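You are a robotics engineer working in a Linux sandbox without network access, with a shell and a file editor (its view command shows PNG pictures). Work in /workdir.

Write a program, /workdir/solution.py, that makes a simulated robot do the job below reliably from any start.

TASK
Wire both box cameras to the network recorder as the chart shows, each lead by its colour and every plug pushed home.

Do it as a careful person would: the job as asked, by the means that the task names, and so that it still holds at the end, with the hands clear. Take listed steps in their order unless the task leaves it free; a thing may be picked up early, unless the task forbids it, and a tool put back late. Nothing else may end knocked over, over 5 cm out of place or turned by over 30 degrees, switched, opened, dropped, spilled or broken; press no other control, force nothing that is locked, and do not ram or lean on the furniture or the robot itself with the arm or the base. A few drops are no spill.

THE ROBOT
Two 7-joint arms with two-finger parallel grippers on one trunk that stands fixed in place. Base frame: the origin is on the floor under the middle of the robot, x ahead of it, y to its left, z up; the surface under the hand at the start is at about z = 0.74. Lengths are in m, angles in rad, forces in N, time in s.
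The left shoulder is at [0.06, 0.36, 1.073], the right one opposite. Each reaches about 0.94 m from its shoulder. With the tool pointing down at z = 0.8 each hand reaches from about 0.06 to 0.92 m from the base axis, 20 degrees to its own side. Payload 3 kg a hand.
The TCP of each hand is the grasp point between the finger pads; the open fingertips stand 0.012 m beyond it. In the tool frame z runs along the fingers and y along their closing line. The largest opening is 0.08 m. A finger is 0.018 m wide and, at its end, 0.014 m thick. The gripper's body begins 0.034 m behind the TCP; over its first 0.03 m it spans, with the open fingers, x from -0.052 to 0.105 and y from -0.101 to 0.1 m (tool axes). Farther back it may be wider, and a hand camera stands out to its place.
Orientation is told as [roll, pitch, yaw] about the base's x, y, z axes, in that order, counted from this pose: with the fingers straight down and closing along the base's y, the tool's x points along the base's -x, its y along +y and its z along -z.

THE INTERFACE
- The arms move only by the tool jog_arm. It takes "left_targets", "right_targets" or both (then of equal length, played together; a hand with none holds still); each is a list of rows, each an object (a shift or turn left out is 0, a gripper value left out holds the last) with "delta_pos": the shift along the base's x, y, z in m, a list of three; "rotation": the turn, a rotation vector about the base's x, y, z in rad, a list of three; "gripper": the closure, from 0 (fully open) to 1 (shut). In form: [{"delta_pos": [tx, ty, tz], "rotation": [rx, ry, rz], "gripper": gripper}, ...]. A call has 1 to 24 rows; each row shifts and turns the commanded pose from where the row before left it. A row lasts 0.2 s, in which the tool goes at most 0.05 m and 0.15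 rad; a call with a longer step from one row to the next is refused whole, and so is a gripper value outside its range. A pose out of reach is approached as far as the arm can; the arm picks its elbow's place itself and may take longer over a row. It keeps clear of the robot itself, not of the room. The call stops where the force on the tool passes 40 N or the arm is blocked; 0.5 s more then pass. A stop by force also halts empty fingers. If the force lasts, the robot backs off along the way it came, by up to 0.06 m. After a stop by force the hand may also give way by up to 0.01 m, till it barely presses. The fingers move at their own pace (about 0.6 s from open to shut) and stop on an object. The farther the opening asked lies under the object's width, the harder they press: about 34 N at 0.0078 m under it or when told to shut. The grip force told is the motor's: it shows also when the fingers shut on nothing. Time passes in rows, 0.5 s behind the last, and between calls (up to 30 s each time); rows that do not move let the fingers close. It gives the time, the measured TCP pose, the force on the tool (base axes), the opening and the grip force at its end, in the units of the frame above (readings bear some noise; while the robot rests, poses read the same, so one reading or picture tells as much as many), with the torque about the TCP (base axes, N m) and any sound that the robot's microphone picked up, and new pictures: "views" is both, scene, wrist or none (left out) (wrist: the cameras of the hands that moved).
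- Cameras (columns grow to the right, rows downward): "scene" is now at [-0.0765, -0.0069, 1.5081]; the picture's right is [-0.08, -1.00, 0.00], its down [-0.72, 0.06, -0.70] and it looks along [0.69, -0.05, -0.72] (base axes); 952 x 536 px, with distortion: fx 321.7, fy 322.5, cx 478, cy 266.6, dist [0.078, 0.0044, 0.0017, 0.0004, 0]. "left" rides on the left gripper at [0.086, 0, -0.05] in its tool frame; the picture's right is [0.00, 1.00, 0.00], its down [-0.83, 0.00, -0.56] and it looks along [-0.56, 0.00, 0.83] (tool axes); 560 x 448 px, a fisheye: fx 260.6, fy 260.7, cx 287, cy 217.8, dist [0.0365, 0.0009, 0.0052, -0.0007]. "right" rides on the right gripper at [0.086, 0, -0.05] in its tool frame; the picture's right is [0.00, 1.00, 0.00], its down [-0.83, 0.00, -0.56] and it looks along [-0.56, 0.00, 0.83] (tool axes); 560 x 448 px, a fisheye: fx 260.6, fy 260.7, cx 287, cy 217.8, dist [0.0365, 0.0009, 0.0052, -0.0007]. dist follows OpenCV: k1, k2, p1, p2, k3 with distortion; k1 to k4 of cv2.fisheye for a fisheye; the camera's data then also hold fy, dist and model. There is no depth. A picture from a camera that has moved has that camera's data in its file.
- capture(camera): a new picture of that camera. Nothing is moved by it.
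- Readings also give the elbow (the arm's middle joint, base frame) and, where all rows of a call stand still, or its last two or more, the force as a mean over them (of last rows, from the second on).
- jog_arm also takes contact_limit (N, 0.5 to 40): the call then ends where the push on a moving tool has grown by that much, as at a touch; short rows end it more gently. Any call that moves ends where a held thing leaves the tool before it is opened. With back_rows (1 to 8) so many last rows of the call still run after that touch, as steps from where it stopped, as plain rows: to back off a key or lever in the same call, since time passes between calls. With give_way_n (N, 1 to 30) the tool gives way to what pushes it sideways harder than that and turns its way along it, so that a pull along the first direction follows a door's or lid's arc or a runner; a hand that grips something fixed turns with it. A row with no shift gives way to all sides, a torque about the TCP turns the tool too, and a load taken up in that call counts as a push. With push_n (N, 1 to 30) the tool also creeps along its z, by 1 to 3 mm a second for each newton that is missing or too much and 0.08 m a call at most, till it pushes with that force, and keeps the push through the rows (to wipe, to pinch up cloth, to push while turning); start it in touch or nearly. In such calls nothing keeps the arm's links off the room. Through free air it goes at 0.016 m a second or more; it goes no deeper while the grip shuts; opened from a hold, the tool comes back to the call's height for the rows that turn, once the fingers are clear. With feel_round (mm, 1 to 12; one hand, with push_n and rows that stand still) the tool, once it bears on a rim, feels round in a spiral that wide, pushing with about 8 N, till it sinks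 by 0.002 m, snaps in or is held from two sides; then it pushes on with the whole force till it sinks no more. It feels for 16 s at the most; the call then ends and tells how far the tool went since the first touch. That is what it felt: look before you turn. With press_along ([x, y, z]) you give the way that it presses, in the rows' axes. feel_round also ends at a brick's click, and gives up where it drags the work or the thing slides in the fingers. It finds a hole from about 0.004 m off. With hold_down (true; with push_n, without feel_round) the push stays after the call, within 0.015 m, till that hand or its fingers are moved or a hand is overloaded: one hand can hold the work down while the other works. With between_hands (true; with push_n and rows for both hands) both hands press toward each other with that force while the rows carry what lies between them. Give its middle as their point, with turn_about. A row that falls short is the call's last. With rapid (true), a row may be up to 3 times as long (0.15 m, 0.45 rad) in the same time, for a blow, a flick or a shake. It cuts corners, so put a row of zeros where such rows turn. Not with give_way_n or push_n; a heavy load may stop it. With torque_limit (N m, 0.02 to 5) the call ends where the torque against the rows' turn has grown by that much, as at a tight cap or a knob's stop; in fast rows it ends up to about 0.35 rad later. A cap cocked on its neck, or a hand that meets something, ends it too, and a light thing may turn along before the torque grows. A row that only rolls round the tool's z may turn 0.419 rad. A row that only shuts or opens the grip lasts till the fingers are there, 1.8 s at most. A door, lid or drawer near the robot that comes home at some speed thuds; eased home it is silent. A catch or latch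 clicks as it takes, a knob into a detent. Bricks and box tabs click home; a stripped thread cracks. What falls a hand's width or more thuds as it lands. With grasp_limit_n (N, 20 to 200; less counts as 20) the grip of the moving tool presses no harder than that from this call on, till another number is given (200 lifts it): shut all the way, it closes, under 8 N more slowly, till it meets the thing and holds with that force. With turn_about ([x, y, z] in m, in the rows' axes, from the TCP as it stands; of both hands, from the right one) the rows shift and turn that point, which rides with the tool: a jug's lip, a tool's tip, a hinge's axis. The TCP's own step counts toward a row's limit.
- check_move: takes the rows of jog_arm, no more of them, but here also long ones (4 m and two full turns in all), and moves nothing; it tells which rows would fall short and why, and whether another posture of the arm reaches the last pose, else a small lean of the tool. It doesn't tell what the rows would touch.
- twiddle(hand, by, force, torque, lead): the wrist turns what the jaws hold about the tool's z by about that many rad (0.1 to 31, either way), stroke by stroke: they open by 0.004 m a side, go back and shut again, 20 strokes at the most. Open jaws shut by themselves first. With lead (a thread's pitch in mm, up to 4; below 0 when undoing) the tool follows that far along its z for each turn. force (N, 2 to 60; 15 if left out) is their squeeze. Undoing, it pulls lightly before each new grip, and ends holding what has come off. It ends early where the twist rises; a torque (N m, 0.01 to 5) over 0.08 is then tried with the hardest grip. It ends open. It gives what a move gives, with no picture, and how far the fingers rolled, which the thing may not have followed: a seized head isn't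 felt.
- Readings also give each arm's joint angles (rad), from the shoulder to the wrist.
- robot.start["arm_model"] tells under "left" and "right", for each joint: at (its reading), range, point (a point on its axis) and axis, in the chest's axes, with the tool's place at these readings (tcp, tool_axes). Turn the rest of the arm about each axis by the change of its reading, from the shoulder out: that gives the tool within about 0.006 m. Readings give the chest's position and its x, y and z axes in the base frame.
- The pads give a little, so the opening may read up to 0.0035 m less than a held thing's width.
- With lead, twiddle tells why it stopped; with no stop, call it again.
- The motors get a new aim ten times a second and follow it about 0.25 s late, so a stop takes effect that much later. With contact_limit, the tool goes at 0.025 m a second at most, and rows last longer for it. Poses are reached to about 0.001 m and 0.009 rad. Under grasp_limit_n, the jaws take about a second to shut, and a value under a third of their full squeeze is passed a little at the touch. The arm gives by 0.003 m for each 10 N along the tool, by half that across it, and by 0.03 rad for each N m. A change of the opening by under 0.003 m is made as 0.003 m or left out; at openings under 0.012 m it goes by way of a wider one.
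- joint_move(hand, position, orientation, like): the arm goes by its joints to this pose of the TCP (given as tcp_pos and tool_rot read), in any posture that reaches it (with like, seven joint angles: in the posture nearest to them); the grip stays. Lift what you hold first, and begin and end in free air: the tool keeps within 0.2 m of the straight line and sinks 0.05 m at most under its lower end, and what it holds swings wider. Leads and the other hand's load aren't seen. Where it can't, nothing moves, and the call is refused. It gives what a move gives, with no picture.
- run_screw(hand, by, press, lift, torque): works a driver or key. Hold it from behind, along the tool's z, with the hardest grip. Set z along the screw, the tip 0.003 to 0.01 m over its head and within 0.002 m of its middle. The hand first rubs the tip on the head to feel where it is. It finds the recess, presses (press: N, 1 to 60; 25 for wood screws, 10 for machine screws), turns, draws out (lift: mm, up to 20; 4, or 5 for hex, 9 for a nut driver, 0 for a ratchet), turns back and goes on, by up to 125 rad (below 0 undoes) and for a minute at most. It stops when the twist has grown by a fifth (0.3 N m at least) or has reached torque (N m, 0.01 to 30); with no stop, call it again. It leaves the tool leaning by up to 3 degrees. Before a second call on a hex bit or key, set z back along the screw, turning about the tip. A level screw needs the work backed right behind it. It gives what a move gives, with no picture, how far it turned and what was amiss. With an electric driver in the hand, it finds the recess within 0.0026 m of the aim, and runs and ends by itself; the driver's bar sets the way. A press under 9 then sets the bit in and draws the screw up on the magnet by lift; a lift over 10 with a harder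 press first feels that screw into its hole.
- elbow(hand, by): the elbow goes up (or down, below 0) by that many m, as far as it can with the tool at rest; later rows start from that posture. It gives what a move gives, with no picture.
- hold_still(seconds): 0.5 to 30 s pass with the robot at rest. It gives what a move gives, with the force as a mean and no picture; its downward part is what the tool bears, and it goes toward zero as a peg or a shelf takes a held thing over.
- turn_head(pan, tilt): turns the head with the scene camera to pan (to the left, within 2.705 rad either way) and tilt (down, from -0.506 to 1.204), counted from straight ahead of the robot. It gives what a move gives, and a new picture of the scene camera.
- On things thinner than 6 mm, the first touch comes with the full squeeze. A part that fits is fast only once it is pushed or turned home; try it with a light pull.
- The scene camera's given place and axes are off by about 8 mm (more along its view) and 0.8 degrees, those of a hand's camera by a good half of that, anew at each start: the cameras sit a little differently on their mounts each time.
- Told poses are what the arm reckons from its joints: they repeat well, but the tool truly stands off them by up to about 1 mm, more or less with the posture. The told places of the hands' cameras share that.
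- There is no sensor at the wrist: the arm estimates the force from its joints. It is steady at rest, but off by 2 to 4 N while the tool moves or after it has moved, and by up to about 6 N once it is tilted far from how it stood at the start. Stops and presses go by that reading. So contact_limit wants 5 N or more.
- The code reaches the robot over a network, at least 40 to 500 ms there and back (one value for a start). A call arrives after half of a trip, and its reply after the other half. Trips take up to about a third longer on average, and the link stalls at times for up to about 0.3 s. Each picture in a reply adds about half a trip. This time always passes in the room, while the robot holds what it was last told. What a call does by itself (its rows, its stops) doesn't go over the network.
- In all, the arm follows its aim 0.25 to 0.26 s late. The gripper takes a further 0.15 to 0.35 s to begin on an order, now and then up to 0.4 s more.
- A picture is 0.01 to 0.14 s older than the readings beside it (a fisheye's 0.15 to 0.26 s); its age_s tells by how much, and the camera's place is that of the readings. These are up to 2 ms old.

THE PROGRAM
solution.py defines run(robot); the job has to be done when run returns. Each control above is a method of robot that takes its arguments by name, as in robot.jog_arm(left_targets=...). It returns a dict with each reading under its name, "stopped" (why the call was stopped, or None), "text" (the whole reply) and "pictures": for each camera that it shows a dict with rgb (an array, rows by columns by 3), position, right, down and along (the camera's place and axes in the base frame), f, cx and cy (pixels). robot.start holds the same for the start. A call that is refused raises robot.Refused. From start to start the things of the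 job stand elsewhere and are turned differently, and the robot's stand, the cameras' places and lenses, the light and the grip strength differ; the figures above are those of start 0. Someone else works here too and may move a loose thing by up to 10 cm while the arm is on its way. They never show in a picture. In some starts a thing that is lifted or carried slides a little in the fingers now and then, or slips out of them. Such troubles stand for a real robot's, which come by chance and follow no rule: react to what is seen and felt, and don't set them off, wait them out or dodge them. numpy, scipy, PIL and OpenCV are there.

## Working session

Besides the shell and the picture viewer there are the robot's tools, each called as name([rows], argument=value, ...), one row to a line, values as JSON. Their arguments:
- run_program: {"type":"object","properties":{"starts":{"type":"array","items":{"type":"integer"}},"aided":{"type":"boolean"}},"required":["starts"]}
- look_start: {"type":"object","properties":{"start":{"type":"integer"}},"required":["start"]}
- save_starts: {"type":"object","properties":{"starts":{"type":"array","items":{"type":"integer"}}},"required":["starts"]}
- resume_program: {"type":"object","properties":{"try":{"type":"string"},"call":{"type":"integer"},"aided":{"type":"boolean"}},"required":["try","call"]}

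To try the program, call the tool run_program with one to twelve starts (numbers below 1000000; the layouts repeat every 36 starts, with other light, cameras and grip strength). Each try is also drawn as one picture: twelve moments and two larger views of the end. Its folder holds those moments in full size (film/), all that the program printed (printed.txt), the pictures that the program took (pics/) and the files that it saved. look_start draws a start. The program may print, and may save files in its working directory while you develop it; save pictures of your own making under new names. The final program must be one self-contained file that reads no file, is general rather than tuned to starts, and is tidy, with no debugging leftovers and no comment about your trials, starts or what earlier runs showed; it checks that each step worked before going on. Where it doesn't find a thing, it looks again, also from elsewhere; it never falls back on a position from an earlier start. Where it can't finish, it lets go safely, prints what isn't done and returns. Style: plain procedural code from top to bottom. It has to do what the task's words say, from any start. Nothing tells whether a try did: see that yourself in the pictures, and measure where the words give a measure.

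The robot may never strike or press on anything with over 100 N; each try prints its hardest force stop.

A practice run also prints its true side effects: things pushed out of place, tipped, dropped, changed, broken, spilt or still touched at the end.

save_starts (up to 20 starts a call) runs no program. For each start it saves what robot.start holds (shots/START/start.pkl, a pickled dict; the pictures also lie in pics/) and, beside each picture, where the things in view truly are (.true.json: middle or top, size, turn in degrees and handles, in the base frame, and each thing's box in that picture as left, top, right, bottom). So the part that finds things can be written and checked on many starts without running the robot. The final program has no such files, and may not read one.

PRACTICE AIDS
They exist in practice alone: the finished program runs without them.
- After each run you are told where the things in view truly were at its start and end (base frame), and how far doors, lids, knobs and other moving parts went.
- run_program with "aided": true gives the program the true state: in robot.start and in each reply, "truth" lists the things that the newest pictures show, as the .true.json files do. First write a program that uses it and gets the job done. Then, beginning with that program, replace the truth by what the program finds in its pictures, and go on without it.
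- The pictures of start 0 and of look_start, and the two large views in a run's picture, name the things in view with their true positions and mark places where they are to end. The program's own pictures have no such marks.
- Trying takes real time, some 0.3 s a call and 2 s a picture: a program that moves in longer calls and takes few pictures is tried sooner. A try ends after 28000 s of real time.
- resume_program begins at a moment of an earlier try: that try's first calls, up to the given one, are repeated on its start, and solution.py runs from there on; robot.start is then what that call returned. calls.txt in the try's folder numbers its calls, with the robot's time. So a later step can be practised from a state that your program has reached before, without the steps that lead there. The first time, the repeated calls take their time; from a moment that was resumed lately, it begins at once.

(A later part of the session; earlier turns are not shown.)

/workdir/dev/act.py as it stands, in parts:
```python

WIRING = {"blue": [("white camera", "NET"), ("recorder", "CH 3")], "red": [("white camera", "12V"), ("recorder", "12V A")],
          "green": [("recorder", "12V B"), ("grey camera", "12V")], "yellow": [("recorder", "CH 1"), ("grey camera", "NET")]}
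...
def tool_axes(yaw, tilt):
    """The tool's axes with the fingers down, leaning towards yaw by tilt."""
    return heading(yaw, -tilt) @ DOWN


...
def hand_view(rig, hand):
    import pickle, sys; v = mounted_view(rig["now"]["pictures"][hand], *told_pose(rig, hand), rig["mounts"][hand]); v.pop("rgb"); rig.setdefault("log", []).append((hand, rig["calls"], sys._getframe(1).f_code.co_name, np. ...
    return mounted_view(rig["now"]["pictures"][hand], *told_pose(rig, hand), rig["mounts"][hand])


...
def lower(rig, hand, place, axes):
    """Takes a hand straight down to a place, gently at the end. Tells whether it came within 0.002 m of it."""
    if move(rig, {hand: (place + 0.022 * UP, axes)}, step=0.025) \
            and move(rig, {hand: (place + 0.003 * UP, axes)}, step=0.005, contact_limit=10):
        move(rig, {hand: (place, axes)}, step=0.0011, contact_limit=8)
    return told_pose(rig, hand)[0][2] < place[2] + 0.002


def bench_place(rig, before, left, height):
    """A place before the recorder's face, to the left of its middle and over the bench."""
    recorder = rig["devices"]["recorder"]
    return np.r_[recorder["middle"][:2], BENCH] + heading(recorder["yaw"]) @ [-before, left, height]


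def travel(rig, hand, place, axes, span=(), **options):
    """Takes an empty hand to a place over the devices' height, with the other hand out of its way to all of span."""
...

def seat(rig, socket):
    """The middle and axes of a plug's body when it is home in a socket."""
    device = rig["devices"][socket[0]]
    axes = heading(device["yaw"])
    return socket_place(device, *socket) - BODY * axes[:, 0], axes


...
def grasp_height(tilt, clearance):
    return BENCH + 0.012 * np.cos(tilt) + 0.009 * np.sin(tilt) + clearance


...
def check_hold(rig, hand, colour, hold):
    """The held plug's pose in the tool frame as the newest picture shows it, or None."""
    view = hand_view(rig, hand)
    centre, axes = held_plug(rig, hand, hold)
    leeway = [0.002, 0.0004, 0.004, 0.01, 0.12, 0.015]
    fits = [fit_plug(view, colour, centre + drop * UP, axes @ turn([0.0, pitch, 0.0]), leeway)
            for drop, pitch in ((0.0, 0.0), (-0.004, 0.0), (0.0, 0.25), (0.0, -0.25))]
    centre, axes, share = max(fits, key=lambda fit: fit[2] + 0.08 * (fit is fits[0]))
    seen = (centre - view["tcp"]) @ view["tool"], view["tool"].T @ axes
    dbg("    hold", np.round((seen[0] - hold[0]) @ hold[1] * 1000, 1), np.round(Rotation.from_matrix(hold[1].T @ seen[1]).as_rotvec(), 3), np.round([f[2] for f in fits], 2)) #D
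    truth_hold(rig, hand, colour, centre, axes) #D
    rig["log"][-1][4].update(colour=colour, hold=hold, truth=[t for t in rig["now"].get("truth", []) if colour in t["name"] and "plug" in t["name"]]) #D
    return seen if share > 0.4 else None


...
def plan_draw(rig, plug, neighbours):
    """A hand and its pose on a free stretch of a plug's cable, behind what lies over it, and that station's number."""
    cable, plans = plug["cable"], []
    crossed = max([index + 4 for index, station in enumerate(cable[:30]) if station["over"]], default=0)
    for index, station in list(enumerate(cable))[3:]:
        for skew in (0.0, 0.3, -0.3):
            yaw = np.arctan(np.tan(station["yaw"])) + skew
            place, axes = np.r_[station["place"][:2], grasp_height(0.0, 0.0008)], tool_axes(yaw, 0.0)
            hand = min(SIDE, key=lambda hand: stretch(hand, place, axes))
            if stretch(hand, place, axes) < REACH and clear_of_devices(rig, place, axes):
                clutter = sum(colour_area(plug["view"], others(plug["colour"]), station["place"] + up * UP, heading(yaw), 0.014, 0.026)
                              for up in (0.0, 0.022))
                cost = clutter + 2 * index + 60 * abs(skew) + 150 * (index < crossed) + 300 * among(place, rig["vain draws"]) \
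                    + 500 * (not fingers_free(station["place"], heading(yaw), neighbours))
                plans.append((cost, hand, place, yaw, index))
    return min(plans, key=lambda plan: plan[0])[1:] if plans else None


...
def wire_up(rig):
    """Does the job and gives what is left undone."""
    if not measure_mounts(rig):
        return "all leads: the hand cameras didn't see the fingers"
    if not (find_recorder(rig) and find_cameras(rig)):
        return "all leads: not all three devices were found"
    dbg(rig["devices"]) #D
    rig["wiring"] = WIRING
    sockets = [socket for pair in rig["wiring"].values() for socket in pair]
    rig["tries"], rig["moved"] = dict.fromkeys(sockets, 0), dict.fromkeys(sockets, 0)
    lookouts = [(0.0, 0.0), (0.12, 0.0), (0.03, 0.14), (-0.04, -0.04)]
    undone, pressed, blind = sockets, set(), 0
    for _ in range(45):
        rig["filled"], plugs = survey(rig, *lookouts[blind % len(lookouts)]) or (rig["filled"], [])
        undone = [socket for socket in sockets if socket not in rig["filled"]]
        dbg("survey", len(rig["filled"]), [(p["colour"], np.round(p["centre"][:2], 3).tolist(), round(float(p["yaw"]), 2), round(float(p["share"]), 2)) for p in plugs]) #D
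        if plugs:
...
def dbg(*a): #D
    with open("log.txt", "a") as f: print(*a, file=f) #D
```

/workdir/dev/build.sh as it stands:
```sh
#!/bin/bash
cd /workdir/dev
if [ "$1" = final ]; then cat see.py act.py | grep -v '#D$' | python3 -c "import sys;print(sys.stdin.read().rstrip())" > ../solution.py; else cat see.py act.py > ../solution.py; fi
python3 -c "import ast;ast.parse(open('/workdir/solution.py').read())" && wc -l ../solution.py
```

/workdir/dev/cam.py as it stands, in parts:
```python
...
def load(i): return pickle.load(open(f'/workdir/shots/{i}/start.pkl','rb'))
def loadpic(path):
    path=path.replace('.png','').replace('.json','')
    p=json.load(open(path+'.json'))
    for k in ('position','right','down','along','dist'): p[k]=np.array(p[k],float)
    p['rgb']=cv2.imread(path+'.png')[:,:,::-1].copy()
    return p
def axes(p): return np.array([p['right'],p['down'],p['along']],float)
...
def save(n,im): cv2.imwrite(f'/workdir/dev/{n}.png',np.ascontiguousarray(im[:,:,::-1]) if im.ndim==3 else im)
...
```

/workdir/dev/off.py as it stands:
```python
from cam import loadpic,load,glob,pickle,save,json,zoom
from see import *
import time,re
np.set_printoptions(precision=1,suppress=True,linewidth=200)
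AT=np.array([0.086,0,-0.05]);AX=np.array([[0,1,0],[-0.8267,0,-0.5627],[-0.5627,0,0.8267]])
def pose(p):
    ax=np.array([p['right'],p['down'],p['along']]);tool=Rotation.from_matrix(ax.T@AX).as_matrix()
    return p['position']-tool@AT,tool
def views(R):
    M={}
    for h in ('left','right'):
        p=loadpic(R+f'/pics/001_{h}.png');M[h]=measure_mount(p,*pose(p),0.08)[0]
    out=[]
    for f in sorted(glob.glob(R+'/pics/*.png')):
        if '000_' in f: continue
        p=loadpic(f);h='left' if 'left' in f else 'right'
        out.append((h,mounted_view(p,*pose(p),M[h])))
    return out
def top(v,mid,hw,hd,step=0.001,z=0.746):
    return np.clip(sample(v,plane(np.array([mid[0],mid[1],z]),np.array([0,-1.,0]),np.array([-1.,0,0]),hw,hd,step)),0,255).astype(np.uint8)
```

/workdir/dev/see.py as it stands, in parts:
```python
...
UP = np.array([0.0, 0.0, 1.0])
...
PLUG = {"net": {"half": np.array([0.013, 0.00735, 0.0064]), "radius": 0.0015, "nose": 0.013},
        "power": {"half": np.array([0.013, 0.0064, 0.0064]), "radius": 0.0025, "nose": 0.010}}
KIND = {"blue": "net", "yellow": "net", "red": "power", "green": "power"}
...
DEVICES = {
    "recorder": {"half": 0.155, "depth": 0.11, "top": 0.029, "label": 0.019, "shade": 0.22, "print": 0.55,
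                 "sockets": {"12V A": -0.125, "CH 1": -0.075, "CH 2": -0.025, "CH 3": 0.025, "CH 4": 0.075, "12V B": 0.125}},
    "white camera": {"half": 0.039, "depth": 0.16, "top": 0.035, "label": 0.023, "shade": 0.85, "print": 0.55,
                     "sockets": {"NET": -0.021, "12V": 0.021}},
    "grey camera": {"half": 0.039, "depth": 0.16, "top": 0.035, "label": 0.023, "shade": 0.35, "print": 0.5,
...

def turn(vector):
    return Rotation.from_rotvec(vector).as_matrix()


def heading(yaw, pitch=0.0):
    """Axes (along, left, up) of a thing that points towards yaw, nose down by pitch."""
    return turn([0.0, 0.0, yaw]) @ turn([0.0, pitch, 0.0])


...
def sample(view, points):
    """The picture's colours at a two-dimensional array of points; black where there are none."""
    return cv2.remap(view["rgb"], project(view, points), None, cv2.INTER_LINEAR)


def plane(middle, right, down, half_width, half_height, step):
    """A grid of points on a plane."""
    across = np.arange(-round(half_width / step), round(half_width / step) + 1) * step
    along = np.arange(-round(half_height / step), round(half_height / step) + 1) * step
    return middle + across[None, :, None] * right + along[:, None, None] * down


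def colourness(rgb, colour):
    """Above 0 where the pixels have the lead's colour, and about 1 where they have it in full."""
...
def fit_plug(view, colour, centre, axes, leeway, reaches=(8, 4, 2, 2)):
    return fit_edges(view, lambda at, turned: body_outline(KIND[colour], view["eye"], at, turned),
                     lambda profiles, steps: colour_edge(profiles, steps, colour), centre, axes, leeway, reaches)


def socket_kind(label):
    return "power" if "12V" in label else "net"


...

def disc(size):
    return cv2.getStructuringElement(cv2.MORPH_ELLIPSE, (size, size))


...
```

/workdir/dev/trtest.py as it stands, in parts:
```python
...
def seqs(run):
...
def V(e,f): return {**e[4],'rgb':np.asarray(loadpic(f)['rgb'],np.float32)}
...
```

```bash
cd /workdir/dev; f(){ cut -c1-260 | sed 's/np.float64//'; }; grep -B4 -A4 "call 49" ../runs/014_start8/log.txt | f; echo; grep -A5 "^job.*yellow.*grey" ../runs/014_start13/log.txt | head -12 | f; echo; grep -A14 "^job.*yellow.*grey" ../runs/014_start6/log.txt | f
```

```text
  inserted True
survey 2 [('blue', [0.636, 0.05], -0.2, 0.88), ('blue', [0.689, 0.33], -0.17, 0.83), ('red', [0.617, 0.242], 0.09, 0.78), ('red', [0.628, 0.087], 0.07, 0.76), ('yellow', [0.691, -0.038], 0.27, 0.86), ('yellow', [0.751, -0.316], 0.19, 0.86)]
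job 43 80.3 red [0.628 0.087 0.746] 0.07 ('recorder', '12V A') (0, False, 0, (0.03498668234972224)) set()
    draw left [0.517 0.118 0.753] -1.08 21 -0.5 0.06 46
      call 49 ['left'] None stopped in row 1 (left hand): the force on the tool passed its limit at 40 N (the readings [[1.8, 0.3, 0.6]]
    no success drawing
survey 2 [('blue', [0.636, 0.05], -0.2, 0.89), ('blue', [0.689, 0.33], -0.18, 0.79), ('red', [0.616, 0.242], 0.13, 0.81), ('red', [0.628, 0.087], 0.13, 0.78), ('yellow', [0.752, -0.316], 0.18, 0.86), ('yellow', [0.69, -0.039], 0.26, 0.85)]
job 52 97.0 red [0.628 0.087 0.746] 0.13 ('recorder', '12V A') (0, False, 0, (0.035328852786237014)) set()
    draw left [0.513 0.13  0.753] -1.42 24 -0.25 0.06 41

job 116 202.8 yellow [ 0.68  -0.325  0.746] 0.29 ('grey camera', 'NET') (0, True, 0, (0.1574020778803926)) set()
    near [ 0.6797 -0.3245  0.7464] 0.29 0.9
survey 6 [('yellow', [0.68, -0.325], 0.28, 0.85), ('yellow', [0.601, -0.051], 0.26, 0.79)]
job 123 214.9 yellow [ 0.68  -0.325  0.746] 0.28 ('grey camera', 'NET') (0, True, 0, (0.15759294310546226)) set()
    draw right [ 0.647 -0.334  0.753] 0.23 3 0.0 0.04 20
    cable width 0.002 [0.6477, -0.3341, 0.7545]
survey 6 [('yellow', [0.601, -0.051], 0.25, 0.88), ('yellow', [0.641, -0.333], 0.15, 0.79)]
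job 133 232.2 yellow [ 0.641 -0.333  0.746] 0.15 ('grey camera', 'NET') (0, True, 0, (0.1578048478484014)) set()
    near [ 0.6412 -0.3328  0.7464] 0.14 0.89
    grasp [ 0.6372 -0.3334  0.7549] [ 0.   -0.21  0.13] 0.014 40.1
    hold [ 0.2 -0.  -0.5] [ 0.001  0.004 -0.004] [0.86 0.86 0.83 0.85]
      truth err [ 0.7  0.3 -0.3] tilt 91 fit 90.1 yaw -90.0 in tool [  3.2  -0.3 -10.1]

job 156 281.7 yellow [ 0.546 -0.306  0.746] -0.77 ('grey camera', 'NET') (0, True, 0, 0) set()
    near [ 0.5464 -0.3072  0.7464] -0.72 0.89
    grasp [ 0.5434 -0.3046  0.7549] [ 0.   -0.21 -0.72] 0.0142 34.9
    hold [-0.5  0.2 -2.4] [0.001 0.198 0.004] [0.53 0.56 0.64 0.56]
      truth err [-0.4 -0.1 -2.8] tilt 91 fit 79.1 yaw -90.0 in tool [ 2.5  0.4 -8.2]
    hole [ 0.   0.5 -0.4]
    entered [-1.2 -0.3  0. ] [ 1.2  0.3 -0. ]
    pushed 26 12.4 False [-3.1, -0.5, 1.5]
    hold [-0.6  0.1  2. ] [-0.001 -0.2    0.01 ] [0.47 0.57 0.68 0.71]
      truth err [-0.1  0.2 -0.1] tilt 102 fit 101.5 yaw -90.0 in tool [ 3.7  0.1 -8.3]
    hole None
    entered [-0.3  0.1  0.6] [1.  0.  0.2]
    pushed 26 0.0 True [-4.5, -0.5, -2.1]
    press -0.1 [-8.6, -0.5, -1.9]
    press -0.0 [-14.9, -0.5, -0.6]
```

```bash
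cd /workdir/dev; sed -n 43,51p ../runs/014_start8/calls.txt | tr '\n' ';'; echo; grep -h "cable width" ../runs/01[1-4]_start*/log.txt | awk '{print $3,$6}' | tr '\n' ' '; cat > holdtest.py <<'E'
import sys
from trtest import *
import os
def data():
    out=[]
    for R in sorted(glob.glob('/workdir/runs/01[4-9]_start*')+glob.glob('/workdir/runs/0[2-9]*_start*')):
        run=R.split('/')[-1]
        if not os.path.exists(R+'/views.pkl'): continue
        seq,dev=seqs(run)
        for e,f in seq:
            v=e[4]
            if 'hold' in v and v['truth']:
                c=v['tcp']+v['tool']@v['hold'][0]
                t=min(v['truth'],key=lambda t:np.linalg.norm(np.array(t['centre'])-c))
                if np.linalg.norm(np.array(t['centre'])-c)<0.03: out.append((run,e,f,t))
    return out
def errs(v,t,centre,axes):
    c=np.array(t['centre'])-(0.0015*axes[:,0] if KIND[v['colour']]=='net' else 0)
    nose=0.013+PLUG[KIND[v['colour']]]['nose']
    tp=np.radians(t['tilt']-90);fp=np.arcsin(axes[2,0])
    return np.r_[(centre-c)*1000,np.degrees(fp-tp),((centre-c)[2]+nose*(fp-tp))*1000]
if __name__=='__main__':
    D=data();print(len(D))
    for name,lee in (('now',[0.002,0.0004,0.004,0.01,0.12,0.015]),('tight',[0.001,0.0004,0.001,0.01,0.02,0.015]),('tighter',[0.0005,0.0004,0.0005,0.01,0.008,0.01])):
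        E=[];S=[]
        for run,e,f,t in D:
            v=V(e,f);c=v['tcp']+v['tool']@v['hold'][0];a=v['tool']@v['hold'][1]
            ce,ax,sh=fit_plug(v,v['colour'],c,a,lee,(8,4,2,2) if name=='now' else (5,3,2))
            E.append(errs(v,t,ce,ax));S.append(sh)
        E=np.array(E);print(name,'mean',E.mean(0),'sd',E.std(0),'max',np.abs(E).max(0),'share',np.round(np.percentile(S,[0,5,50]),2).tolist())
    E=np.array([errs(e[4],t,e[4]['tcp']+e[4]['tool']@e[4]['hold'][0],e[4]['tool']@e[4]['hold'][1]) for run,e,f,t in D]);print('prior','mean',E.mean(0),'sd',E.std(0),'max',np.abs(E).max(0))
    print(np.sort(E[:,3])[[0,1,2,3,-4,-3,-2,-1]],np.sort(E[:,4])[[0,1,2,3,-4,-3,-2,-1]])
E
python3 holdtest.py
```

```text
43 80.3 s jog_arm;44 83.4 s jog_arm;45 86.0 s jog_arm;46 87.3 s jog_arm;47 88.7 s jog_arm;48 89.9 s jog_arm;49 91.1 s jog_arm;50 92.1 s jog_arm;51 93.7 s jog_arm;
0.0027 0.753] 0.0022 0.7535] 0.0022 0.7539] 0.0022 0.7548] 0.0028 0.7536] 0.0026 0.7525] 0.0024 0.7524] 0.0022 0.7525] 0.0024 0.7525] 0.0024 0.7529] 0.0022 0.7539] 0.0022 0.7536] 0.0026 0.7542] 0.002 0.7545] 0.0026 0.7529] 0.0025 0.7524] 0.0023 0.7525] 0.0026 0.7533] 97
now mean [ 0.7 -0.  -0.7 -0.  -0.8] sd [0.8 0.4 0.6 2.2 1.3] max [ 2.4  1.3  3.5 18.9 12.1] share [0.47, 0.65, 0.76]
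tight mean [ 0.2 -0.  -0.5 -0.5 -0.7] sd [0.6 0.4 0.5 1.7 1.1] max [ 1.5  1.3  3.4 15.1 10.2] share [0.5, 0.62, 0.75]
tighter mean [ 0.  -0.  -0.4 -0.5 -0.6] sd [0.6 0.4 0.5 1.5 0.9] max [ 1.6  1.3  2.4 11.9  7.8] share [0.47, 0.57, 0.72]
prior mean [-0.  -0.  -0.3 -0.5 -0.5] sd [0.7 0.4 0.4 1.5 0.9] max [ 1.7  1.2  2.4 11.9  7.8]
[-11.9  -5.8  -4.5  -4.3   0.5   0.5   0.6   0.6] [-7.8 -2.1 -2.  -1.6  0.4  0.5  0.6  0.7]
```

```bash
cd /workdir/dev; cat > holdtest2.py <<'E'
from holdtest import *
D=[d for d in data()]
rng=np.random.default_rng(0)
def old(v,c,a):
    lee=[0.002,0.0004,0.004,0.01,0.12,0.015]
    fits=[fit_plug(v,v['colour'],c+d*UP,a@turn([0,p,0]),lee) for d,p in ((0,0),(-0.004,0),(0,0.25),(0,-0.25))]
    return max(fits,key=lambda f:f[2]+0.08*(f is fits[0]))
def new(v,c,a):
    tight=fit_plug(v,v['colour'],c,a,[0.001,0.0004,0.001,0.01,0.015,0.015],(3,2,2))
    lee=[0.002,0.0004,0.002,0.01,0.05,0.015]
    fits=[fit_plug(v,v['colour'],c+a@[s,0,d],a@turn([0,p,0]),lee,(4,3,2,2)) for s in (-0.003,0.003) for d in (0.001,-0.004) for p in (-0.3,-0.12,0,0.12,0.3)]
    return tight,max(fits,key=lambda f:f[2])
res=[]
for k,(run,e,f,t) in enumerate(D):
    v=V(e,f);c=v['tcp']+v['tool']@v['hold'][0];a=v['tool']@v['hold'][1]
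    for slip in (0,1):
        if slip:
            p=rng.uniform(-0.25,0.25);s=np.array([rng.uniform(-0.004,0.004),0,rng.uniform(0,0.004)])*rng.integers(0,2,3)
            c=c+s;a=a@turn([0,p*rng.integers(0,2),0])
        o=old(v,c,a);ti,lo=new(v,c,a)
        res.append((slip,errs(v,t,c,a)[4],errs(v,t,*o[:2])[4],errs(v,t,*ti[:2])[4],errs(v,t,*lo[:2])[4],ti[2],lo[2],errs(v,t,*o[:2])[3],errs(v,t,*ti[:2])[3],errs(v,t,*lo[:2])[3]))
R=np.array(res);np.save('holdres.npy',R)
for slip in (0,1):
    r=R[R[:,0]==slip];bad=lambda e:(np.abs(e+0.5)>1.5).sum()
    print('slip',slip,len(r),'prior',bad(r[:,1]),'old',bad(r[:,2]),'tight',bad(r[:,3]),'loose',bad(r[:,4]),[(m,int(bad(np.where(r[:,6]>r[:,5]+m,r[:,4],r[:,3])))) for m in (0.04,0.08,0.12,0.16,0.2)])
    print(np.round(np.percentile(r[:,6]-r[:,5],[5,25,50,75,95,100]),2).tolist())
E
time python3 holdtest2.py
```

```text
slip 0 97 prior 2 old 1 tight 2 loose 16 [(0.04, 14), (0.08, 9), (0.12, 4), (0.16, 2), (0.2, 2)]
[-0.02, 0.01, 0.04, 0.08, 0.18, 0.24]
slip 1 97 prior 57 old 1 tight 38 loose 10 [(0.04, 10), (0.08, 9), (0.12, 10), (0.16, 12), (0.2, 18)]
[0.01, 0.04, 0.12, 0.24, 0.36, 0.61]
real	0m32.860s
user	0m32.861s
sys	0m0.168s
```

```bash
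cd /workdir/dev; cat > holdtest3.py <<'E'
from holdtest import *
D=[d for d in data()]
rng=np.random.default_rng(1)
res=[]
for k,(run,e,f,t) in enumerate(D):
    v=V(e,f);c0=v['tcp']+v['tool']@v['hold'][0];a0=v['tool']@v['hold'][1]
    for slip in (0,1,1):
        c,a=c0,a0
        if slip:
            p=rng.uniform(-0.3,0.3);s=np.array([rng.uniform(-0.004,0.004),0,rng.uniform(0,0.004)])*rng.integers(0,2,3)
            c=c+s;a=a@turn([0,p*rng.integers(0,2),0])
        lee=[0.002,0.0004,0.004,0.01,0.12,0.015]
        fits=[fit_plug(v,v['colour'],c,a,[0.001,0.0004,0.001,0.01,0.02,0.015],(4,3,2))]+[fit_plug(v,v['colour'],c+d*UP,a@turn([0,p,0]),lee) for d,p in ((0,0),(-0.004,0),(0,0.25),(0,-0.25))]
        res.append((slip,[errs(v,t,*x[:2])[4] for x in fits],[x[2] for x in fits]))
        if not slip and (np.abs(np.array(res[-1][1])+0.5)>1.5).any(): print(run,e[1],v['colour'],np.round(res[-1][1],1).tolist(),np.round(res[-1][2],2).tolist())
S=np.array([r[0] for r in res]);E=np.array([r[1] for r in res]);H=np.array([r[2] for r in res])
for b in ([-1,.08,0,0,0],[-1,.12,0,0,0],[-1,1,0,0,0],[.08,.08,0,0,0],[.12,.12,0,0,0],[.15,.12,0,0,0]):
    e=E[np.arange(len(E)),np.argmax(H+b,1)];bad=np.abs(e+0.5)>1.5;print(b,bad[S==0].sum(),bad[S==1].sum())
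e=np.median(E[:,1:],1);bad=np.abs(e+0.5)>1.5;print('median',bad[S==0].sum(),bad[S==1].sum())
E
python3 holdtest3.py
```

```text
014_start13 18 red [0.1, 0.4, 0.4, 0.1, 1.4] [0.72, 0.76, 0.76, 0.72, 0.68]
014_start13 54 green [-0.4, -0.3, 0.7, -0.6, 1.5] [0.62, 0.69, 0.65, 0.67, 0.69]
014_start4 18 red [-2.4, -1.2, -1.2, -1.4, -1.0] [0.72, 0.86, 0.86, 0.83, 0.85]
014_start6 55 green [-1.1, -1.3, -9.2, -9.7, -1.2] [0.65, 0.74, 0.74, 0.71, 0.69]
014_start6 73 green [-1.8, -1.9, -10.4, -2.0, -1.8] [0.6, 0.64, 0.56, 0.62, 0.64]
014_start6 166 yellow [-1.0, -1.1, -1.0, -8.1, -0.9] [0.57, 0.53, 0.56, 0.64, 0.56]
014_start6 170 yellow [-10.0, -12.1, -12.2, -17.6, -0.3] [0.47, 0.47, 0.57, 0.68, 0.71]
014_start8 92 red [-0.8, -1.2, 0.1, -1.3, 1.5] [0.74, 0.79, 0.76, 0.79, 0.75]
014_start9 90 blue [-1.4, -1.4, -1.4, -13.6, -1.3] [0.74, 0.75, 0.75, 0.58, 0.74]
[-1, 0.08, 0, 0, 0] 1 3
[-1, 0.12, 0, 0, 0] 0 4
[-1, 1, 0, 0, 0] 1 6
[0.08, 0.08, 0, 0, 0] 0 4
[0.12, 0.12, 0, 0, 0] 0 3
[0.15, 0.12, 0, 0, 0] 0 7
median 2 17
```

```bash
cd /workdir/dev; python3 - <<'E'
s=open('act.py').read()
def rep(old,new,n=1):
    global s
    assert s.count(old)==n,(old,s.count(old))
    s=s.replace(old,new)
rep('fit[2] + 0.08 * (fit is fits[0])','fit[2] + 0.12 * (fit is fits[0])')
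rep('grasp_height(0.0, 0.0008)','grasp_height(0.0, 0.0015)')
rep('Tells whether it came within 0.002 m of it.','Tells whether it got there.')
rep('place[2] + 0.002\n','place[2] + 0.0035\n')
open('act.py','w').write(s)
from trtest import *
seq,dev=seqs('014_start6')
y=dev['recorder']['middle'][1]
ims=[np.asarray(loadpic('/workdir/runs/014_start6/pics/000_scene.png')['rgb'],np.uint8)[60:284,330:610]]
ims[0]=cv2.resize(ims[0],(560,448))
for e,f in seq[:4]:
    print(e[0],e[1],e[2],e[4]['tcp']*1000)
    if len(ims)<3 and e[1] in (2,3,4): ims.append(np.asarray(loadpic(f)['rgb'],np.uint8)[::-1,::-1])
save('t',np.hstack(ims))
import json
for R in glob.glob('/workdir/shots/*/pics/000_*.true.json'):
    t=json.load(open(R));t=t if isinstance(t,list) else t.get('things',t)
    c=[x for x in t if 'chart' in x['name']]
    if c: print(R,c[0]);break
E
```

```text
left 2 <genexpr> [ 559.8  149.2 1010.9]
right 2 <genexpr> [ 559.9 -150.1 1010.3]
right 4 look_at_face [726.1 -40.8 849.7]
left 6 look_at_face [720.9 261.3 850.3]
/workdir/shots/27/pics/000_scene.true.json {'name': 'wiring chart', 'centre': [0.991, -0.097, 0.873], 'size': [0.42, 0.193, 0.265], 'yaw': -89.0, 'tilt': 0, 'foot_top_z': [0.74, 1.005], 'box': [345, 116, 486, 232]}
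```

View /workdir/dev/t.png

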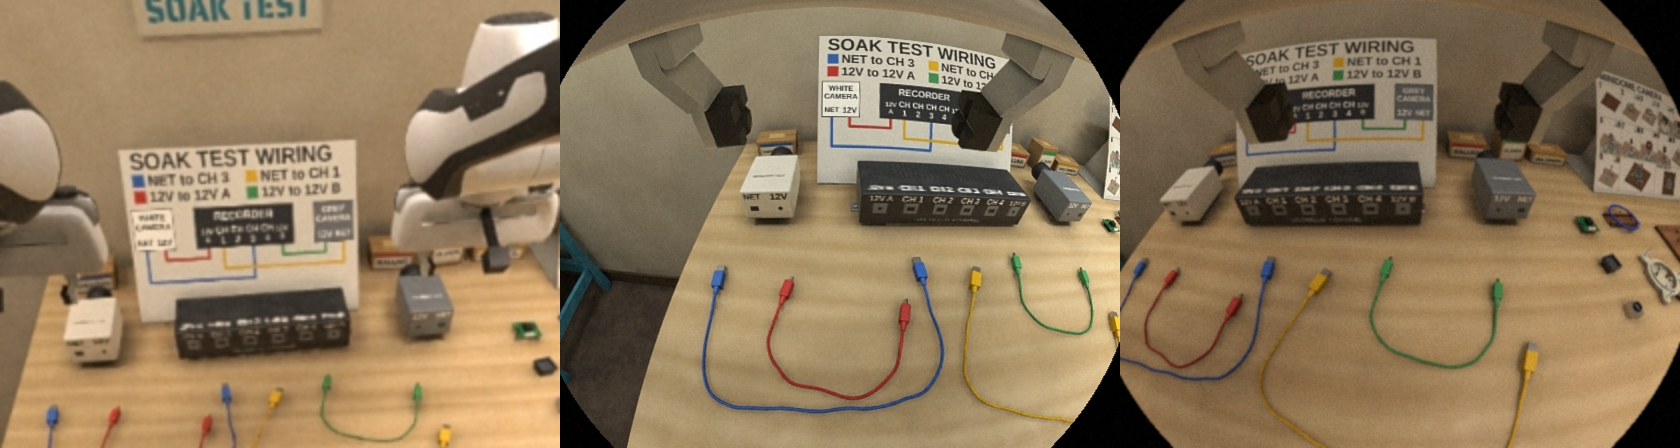

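```bash
cd /workdir/dev; python3 - <<'E'
from trtest import *
import json
for s in range(36):
  for R in glob.glob(f'/workdir/shots/{s}/pics/000_*.true.json'):
    t=json.load(open(R));t=t if isinstance(t,list) else t.get('things',t)
    c=[x for x in t if 'chart' in x['name']]
    if c: print(s,c[0]['centre'],c[0]['yaw'],end='; ');break
print()
for run in ('014_start6','014_start10','014_start13','014_start5'):
    seq,dev=seqs(run);y=dev['recorder']['middle'][1]
    a,b=[V(e,f) for e,f in seq[:2]]
    best=[]
    for lean in np.arange(0.2,0.9,0.05):
      for yaw in (-0.1,-0.05,0,0.05,0.1):
        for x in np.arange(0.93,1.03,0.003):
            ax=heading(yaw,lean)
            g=plane(np.array([x,y,0.88]),-ax[:,1],-ax[:,2],0.08,0.09,0.002)
            A,B=sample(a,g).mean(-1),sample(b,g).mean(-1)
            best.append((np.corrcoef(A.ravel(),B.ravel())[0,1],lean,yaw,x))
    print(run,round(y,3),np.round(max(best),3).tolist())
    if run=='014_start6':
        _,lean,yaw,x=max(best);ax=heading(yaw,lean)
        g=plane(np.array([x,y,0.88]),-ax[:,1],-ax[:,2],0.25,0.16,0.0005)
        im=np.hstack([sample(a,g)[:,:560],sample(b,g)[:,560:]]).astype(np.uint8)
        save('t',im)
E
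```

```text
18 [0.988, -0.055, 0.873] -90.0; 27 [0.991, -0.097, 0.873] -89.0; 
014_start6 -0.038 [0.782, 0.5, -0.05, 0.969]
014_start10 -0.04 [0.704, 0.5, -0.05, 0.978]
014_start13 0.012 [0.575, 0.2, -0.1, 1.029]
014_start5 0.061 [0.57, 0.55, -0.05, 0.978]
```

View /workdir/dev/t.png

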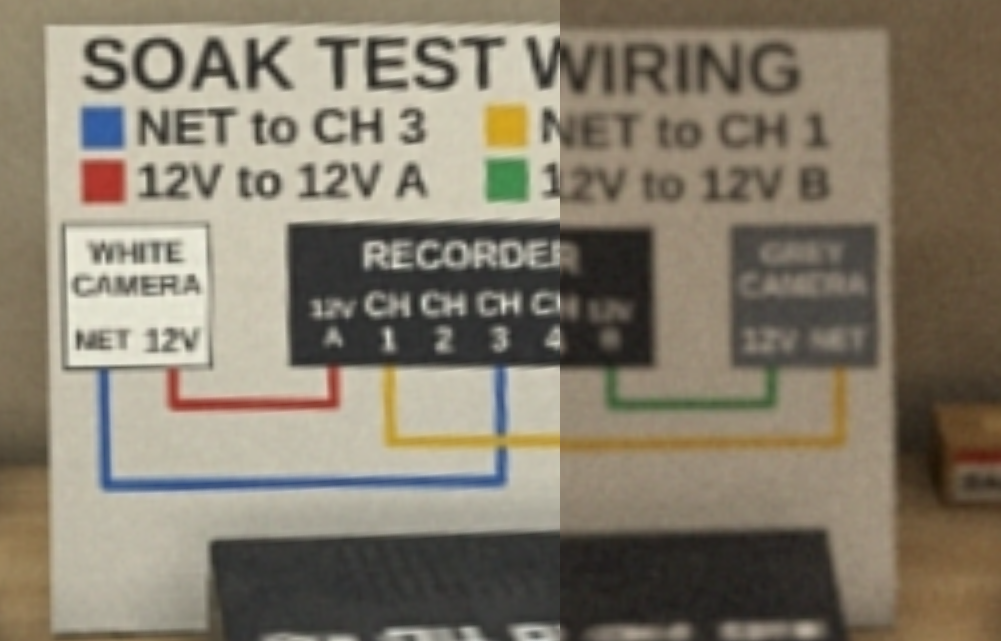

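```bash
cd /workdir/dev; python3 - <<'E'
s=open('see.py').read()
def rep(old,new,n=1):
    global s
    assert s.count(old)==n,(old,s.count(old))
    s=s.replace(old,new)
rep('''

def turn(vector):''','''
# The chart leans back and draws the devices as boxes in a row: middle, half width, shade and scale of the sockets' places.
CHART_LEAN = 0.5
CHART = {"white camera": (-0.167, 0.037, 0.9, 0.83), "recorder": (0.0, 0.0915, 0.25, 0.55), "grey camera": (0.167, 0.037, 0.45, 0.83)}


def turn(vector):''')
rep('''def disc(size):''','''def find_chart(view, around, yaw):
    """The middle of the chart's row of boxes near a place, and the sheet's axes, or None."""
    step = 0.002
    grid = plane(np.zeros(2), np.array([1.0, 0.0]), np.array([0.0, 1.0]), 0.208, 0.044, step)
    template = np.full(grid.shape[:2], 0.8, np.float32)
    for middle, half_width, shade, _ in CHART.values():
        template[(np.abs(grid[..., 0] - middle) < half_width) & (np.abs(grid[..., 1]) < 0.036)] = shade
    matches = []
    for turned in yaw + np.arange(-3, 4) * 0.05:
        axes = heading(turned, CHART_LEAN)
        for depth in np.arange(-0.08, 0.081, 0.008):
            grid = plane(around + depth * axes[:, 0], -axes[:, 1], -axes[:, 2], 0.33, 0.11, step)
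            scores = cv2.matchTemplate(sample(view, grid).mean(-1), template, cv2.TM_CCOEFF_NORMED)
            _, score, _, (column, row) = cv2.minMaxLoc(scores)
            matches.append((score, grid[row + template.shape[0] // 2, column + template.shape[1] // 2], axes))
    score, middle, axes = max(matches, key=lambda match: match[0])
    dbg("chart", round(score, 2), np.round(middle, 3), np.round(axes[:, 0], 2)) #D
    return (middle, axes) if score > 0.55 else None


def read_chart(view, middle, axes):
    """Per colour, the two sockets at which its line ends on the chart, or None where that isn't plain."""
    under = middle - 0.045 * axes[:, 2]
    paper = np.median(sample(view, plane(under, -axes[:, 1], -axes[:, 2], 0.2, 0.003, 0.001)), (0, 1))
    strips = {(name, label): sample(view, plane(under - (box + scale * right) * axes[:, 1], -axes[:, 1], -axes[:, 2], 0.009, 0.003, 0.001))
              for name, (box, _, _, scale) in CHART.items() for label, right in DEVICES[name]["sockets"].items()}
    wiring = {}
    for colour, kind in KIND.items():
        shown = {socket: colourness(strip * 190 / (paper + 1), colour).mean(0).max() for socket, strip in strips.items()}
        dbg("  ", colour, np.round(list(shown.values()), 1).tolist()) #D
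        wiring[colour] = [socket for socket in shown if shown[socket] > 0 and socket_kind(socket[1]) == kind]
        if sorted(name == "recorder" for name, _ in wiring[colour]) != [False, True]:
            return None
    return wiring


def disc(size):''')
open('see.py','w').write(s)
s=open('act.py').read()
rep(s[s.index('WIRING = '):s.index('SIDE = ')],'')
rep('''def seat(rig, socket):''','''def find_wiring(rig):
    """Reads the chart that stands behind the recorder."""
    yaw = rig["devices"]["recorder"]["yaw"]
    for hand, before, left in (("left", 0.13, 0.0), ("right", 0.13, 0.0), ("left", 0.08, 0.04), ("right", 0.2, -0.04)):
        if travel(rig, hand, bench_place(rig, before, left, 0.22), tool_axes(yaw, 0.65), opening=0.08, look=True):
            view = hand_view(rig, hand)
            chart = find_chart(view, bench_place(rig, -0.2, 0.0, 0.15), yaw)
            rig["wiring"] = chart and read_chart(view, *chart)
            if rig["wiring"]:
                return True
    return False


def seat(rig, socket):''')
rep('''    rig["wiring"] = WIRING
''','''    if not find_wiring(rig):
        return "all leads: the chart couldn't be read"
    dbg(rig["wiring"]) #D
''')
open('act.py','w').write(s)
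E
./build.sh; sed -i 's/^    dbg(rig\["wiring"\]) #D/    dbg(rig["wiring"]); return "test" #D/' ../solution.py
```

```text
1094 ../solution.py
```

run_program(starts=[2,17,26], aided=true)

```text
start 2: the program ran to its end; ended at 32 s after 9 calls; force stops 0; side effects: none; picture: runs/015_start2/film.png
truly, at the start (base frame, m): blue network lead middle [0.577, 0.189, 0.743]; blue network plug middle [0.693, 0.339, 0.746], turned -85.0 degrees; blue network plug middle [0.718, 0.056, 0.746], turned -89.0 degrees; red power lead middle [0.571, 0.116, 0.743]; red power plug middle [0.66, 0.185, 0.746], turned -95.0 degrees; red power plug middle [0.644, 0.033, 0.746], turned -96.0 degrees; yellow network lead middle [0.578, -0.129, 0.742]; yellow network plug middle [0.661, -0.301, 0.746], turned -106.0 degrees; yellow network plug middle [0.739, -0.027, 0.746], turned -106.0 degrees; green power lead middle [0.583, -0.175, 0.743]; green power plug middle [0.679, -0.232, 0.746], turned -77.0 degrees; green power plug middle [0.644, -0.081, 0.746], turned -77.0 degrees; sensor block middle [0.588, -0.469, 0.75], turned -98.0 degrees
truly, at the end (base frame, m): blue network lead middle [0.577, 0.189, 0.743]; blue network plug middle [0.693, 0.339, 0.746], turned -85.0 degrees; blue network plug middle [0.718, 0.056, 0.746], turned -89.0 degrees; red power lead middle [0.571, 0.116, 0.743]; red power plug middle [0.66, 0.185, 0.746], turned -95.0 degrees; red power plug middle [0.644, 0.033, 0.746], turned -96.0 degrees; yellow network lead middle [0.578, -0.129, 0.742]; yellow network plug middle [0.661, -0.301, 0.746], turned -106.0 degrees; yellow network plug middle [0.739, -0.027, 0.746], turned -106.0 degrees; green power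 lead middle [0.583, -0.175, 0.743]; green power plug middle [0.679, -0.232, 0.746], turned -77.0 degrees; green power plug middle [0.644, -0.081, 0.746], turned -77.0 degrees; sensor block middle [0.588, -0.469, 0.75], turned -98.0 degrees; sensor cradle middle [0.678, -0.469, 0.749], turned -80.0 degrees; camera board middle [0.778, -0.474, 0.756], turned -90.0 degrees; dome base middle [0.64, -0.598, 0.756], turned -65.0 degrees
Not done: test

start 17: the program ran to its end; ended at 39 s after 11 calls; force stops 0; side effects: none; picture: runs/015_start17/film.png
truly, at the start (base frame, m): blue network lead middle [0.574, 0.226, 0.742]; blue network plug middle [0.699, 0.37, 0.746], turned -89.0 degrees; blue network plug middle [0.703, 0.085, 0.746], turned -89.0 degrees; red power lead middle [0.648, 0.086, 0.744]; red power plug middle [0.731, 0.162, 0.746], turned -91.0 degrees; red power plug middle [0.728, 0.007, 0.746], turned -91.0 degrees; yellow network lead middle [0.613, -0.192, 0.742]; yellow network plug middle [0.749, -0.326, 0.746], turned -86.0 degrees; yellow network plug middle [0.731, -0.042, 0.746], turned -86.0 degrees; green power lead middle [0.613, -0.154, 0.743]; green power plug middle [0.681, -0.243, 0.746], turned -99.0 degrees; green power plug middle [0.705, -0.09, 0.746], turned -99.0 degrees; sensor block middle [0.588, -0.469, 0.75], turned -98.0 degrees; sensor cradle middle [0.678, -0.469, 0.749], turned -80.0 degrees
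truly, at the end (base frame, m): blue network lead middle [0.574, 0.226, 0.742]; blue network plug middle [0.699, 0.37, 0.746], turned -89.0 degrees; blue network plug middle [0.703, 0.085, 0.746], turned -89.0 degrees; red power lead middle [0.648, 0.086, 0.744]; red power plug middle [0.731, 0.162, 0.746], turned -91.0 degrees; red power plug middle [0.728, 0.007, 0.746], turned -91.0 degrees; yellow network lead middle [0.613, -0.192, 0.742]; yellow network plug middle [0.749, -0.326, 0.746], turned -86.0 degrees; yellow network plug middle [0.731, -0.042, 0.746], turned -86.0 degrees; green power lead middle [0.613, -0.154, 0.743]; green power plug middle [0.681, -0.243, 0.746], turned -99.0 degrees; green power plug middle [0.705, -0.09, 0.746], turned -99.0 degrees; sensor block middle [0.588, -0.469, 0.75], turned -98.0 degrees; sensor cradle middle [0.678, -0.469, 0.749], turned -80.0 degrees; camera board middle [0.778, -0.474, 0.756], turned -90.0 degrees; dome base middle [0.64, -0.598, 0.756], turned -65.0 degrees
Not done: test

start 26: the program ran to its end; ended at 32 s after 9 calls; force stops 0; side effects: none; picture: runs/015_start26/film.png
truly, at the start (base frame, m): blue network lead middle [0.605, 0.211, 0.742]; blue network plug middle [0.747, 0.336, 0.746], turned -94.0 degrees; blue network plug middle [0.712, 0.054, 0.746], turned -98.0 degrees; red power lead middle [0.592, 0.215, 0.745]; red power plug middle [0.674, 0.282, 0.746], turned -97.0 degrees; red power plug middle [0.672, 0.141, 0.746], turned -89.0 degrees; yellow network lead middle [0.562, -0.131, 0.742]; yellow network plug middle [0.64, -0.306, 0.746], turned -108.0 degrees; yellow network plug middle [0.727, -0.035, 0.746], turned -108.0 degrees; green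 power lead middle [0.55, -0.038, 0.744]; green power plug middle [0.622, -0.123, 0.746], turned -95.0 degrees; green power plug middle [0.637, 0.032, 0.746], turned -96.0 degrees; sensor block middle [0.588, -0.469, 0.75], turned -98.0 degrees; sensor cradle middle [0.678, -0.469, 0.749], turned -80.0 degrees; camera board middle [0.778, -0.474, 0.756], turned -90.0 degrees
truly, at the end (base frame, m): blue network lead middle [0.605, 0.211, 0.742]; blue network plug middle [0.747, 0.336, 0.746], turned -94.0 degrees; blue network plug middle [0.712, 0.054, 0.746], turned -98.0 degrees; red power lead middle [0.592, 0.215, 0.745]; red power plug middle [0.674, 0.282, 0.746], turned -97.0 degrees; red power plug middle [0.672, 0.141, 0.746], turned -89.0 degrees; yellow network lead middle [0.562, -0.131, 0.742]; yellow network plug middle [0.64, -0.306, 0.746], turned -108.0 degrees; yellow network plug middle [0.727, -0.035, 0.746], turned -108.0 degrees; green power lead middle [0.55, -0.038, 0.744]; green power plug middle [0.622, -0.123, 0.746], turned -95.0 degrees; green power plug middle [0.637, 0.032, 0.746], turned -96.0 degrees; sensor block middle [0.588, -0.469, 0.75], turned -98.0 degrees; sensor cradle middle [0.678, -0.469, 0.749], turned -80.0 degrees; camera board middle [0.778, -0.474, 0.756], turned -90.0 degrees; dome base middle [0.64, -0.598, 0.756], turned -65.0 degrees
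Not done: test
```

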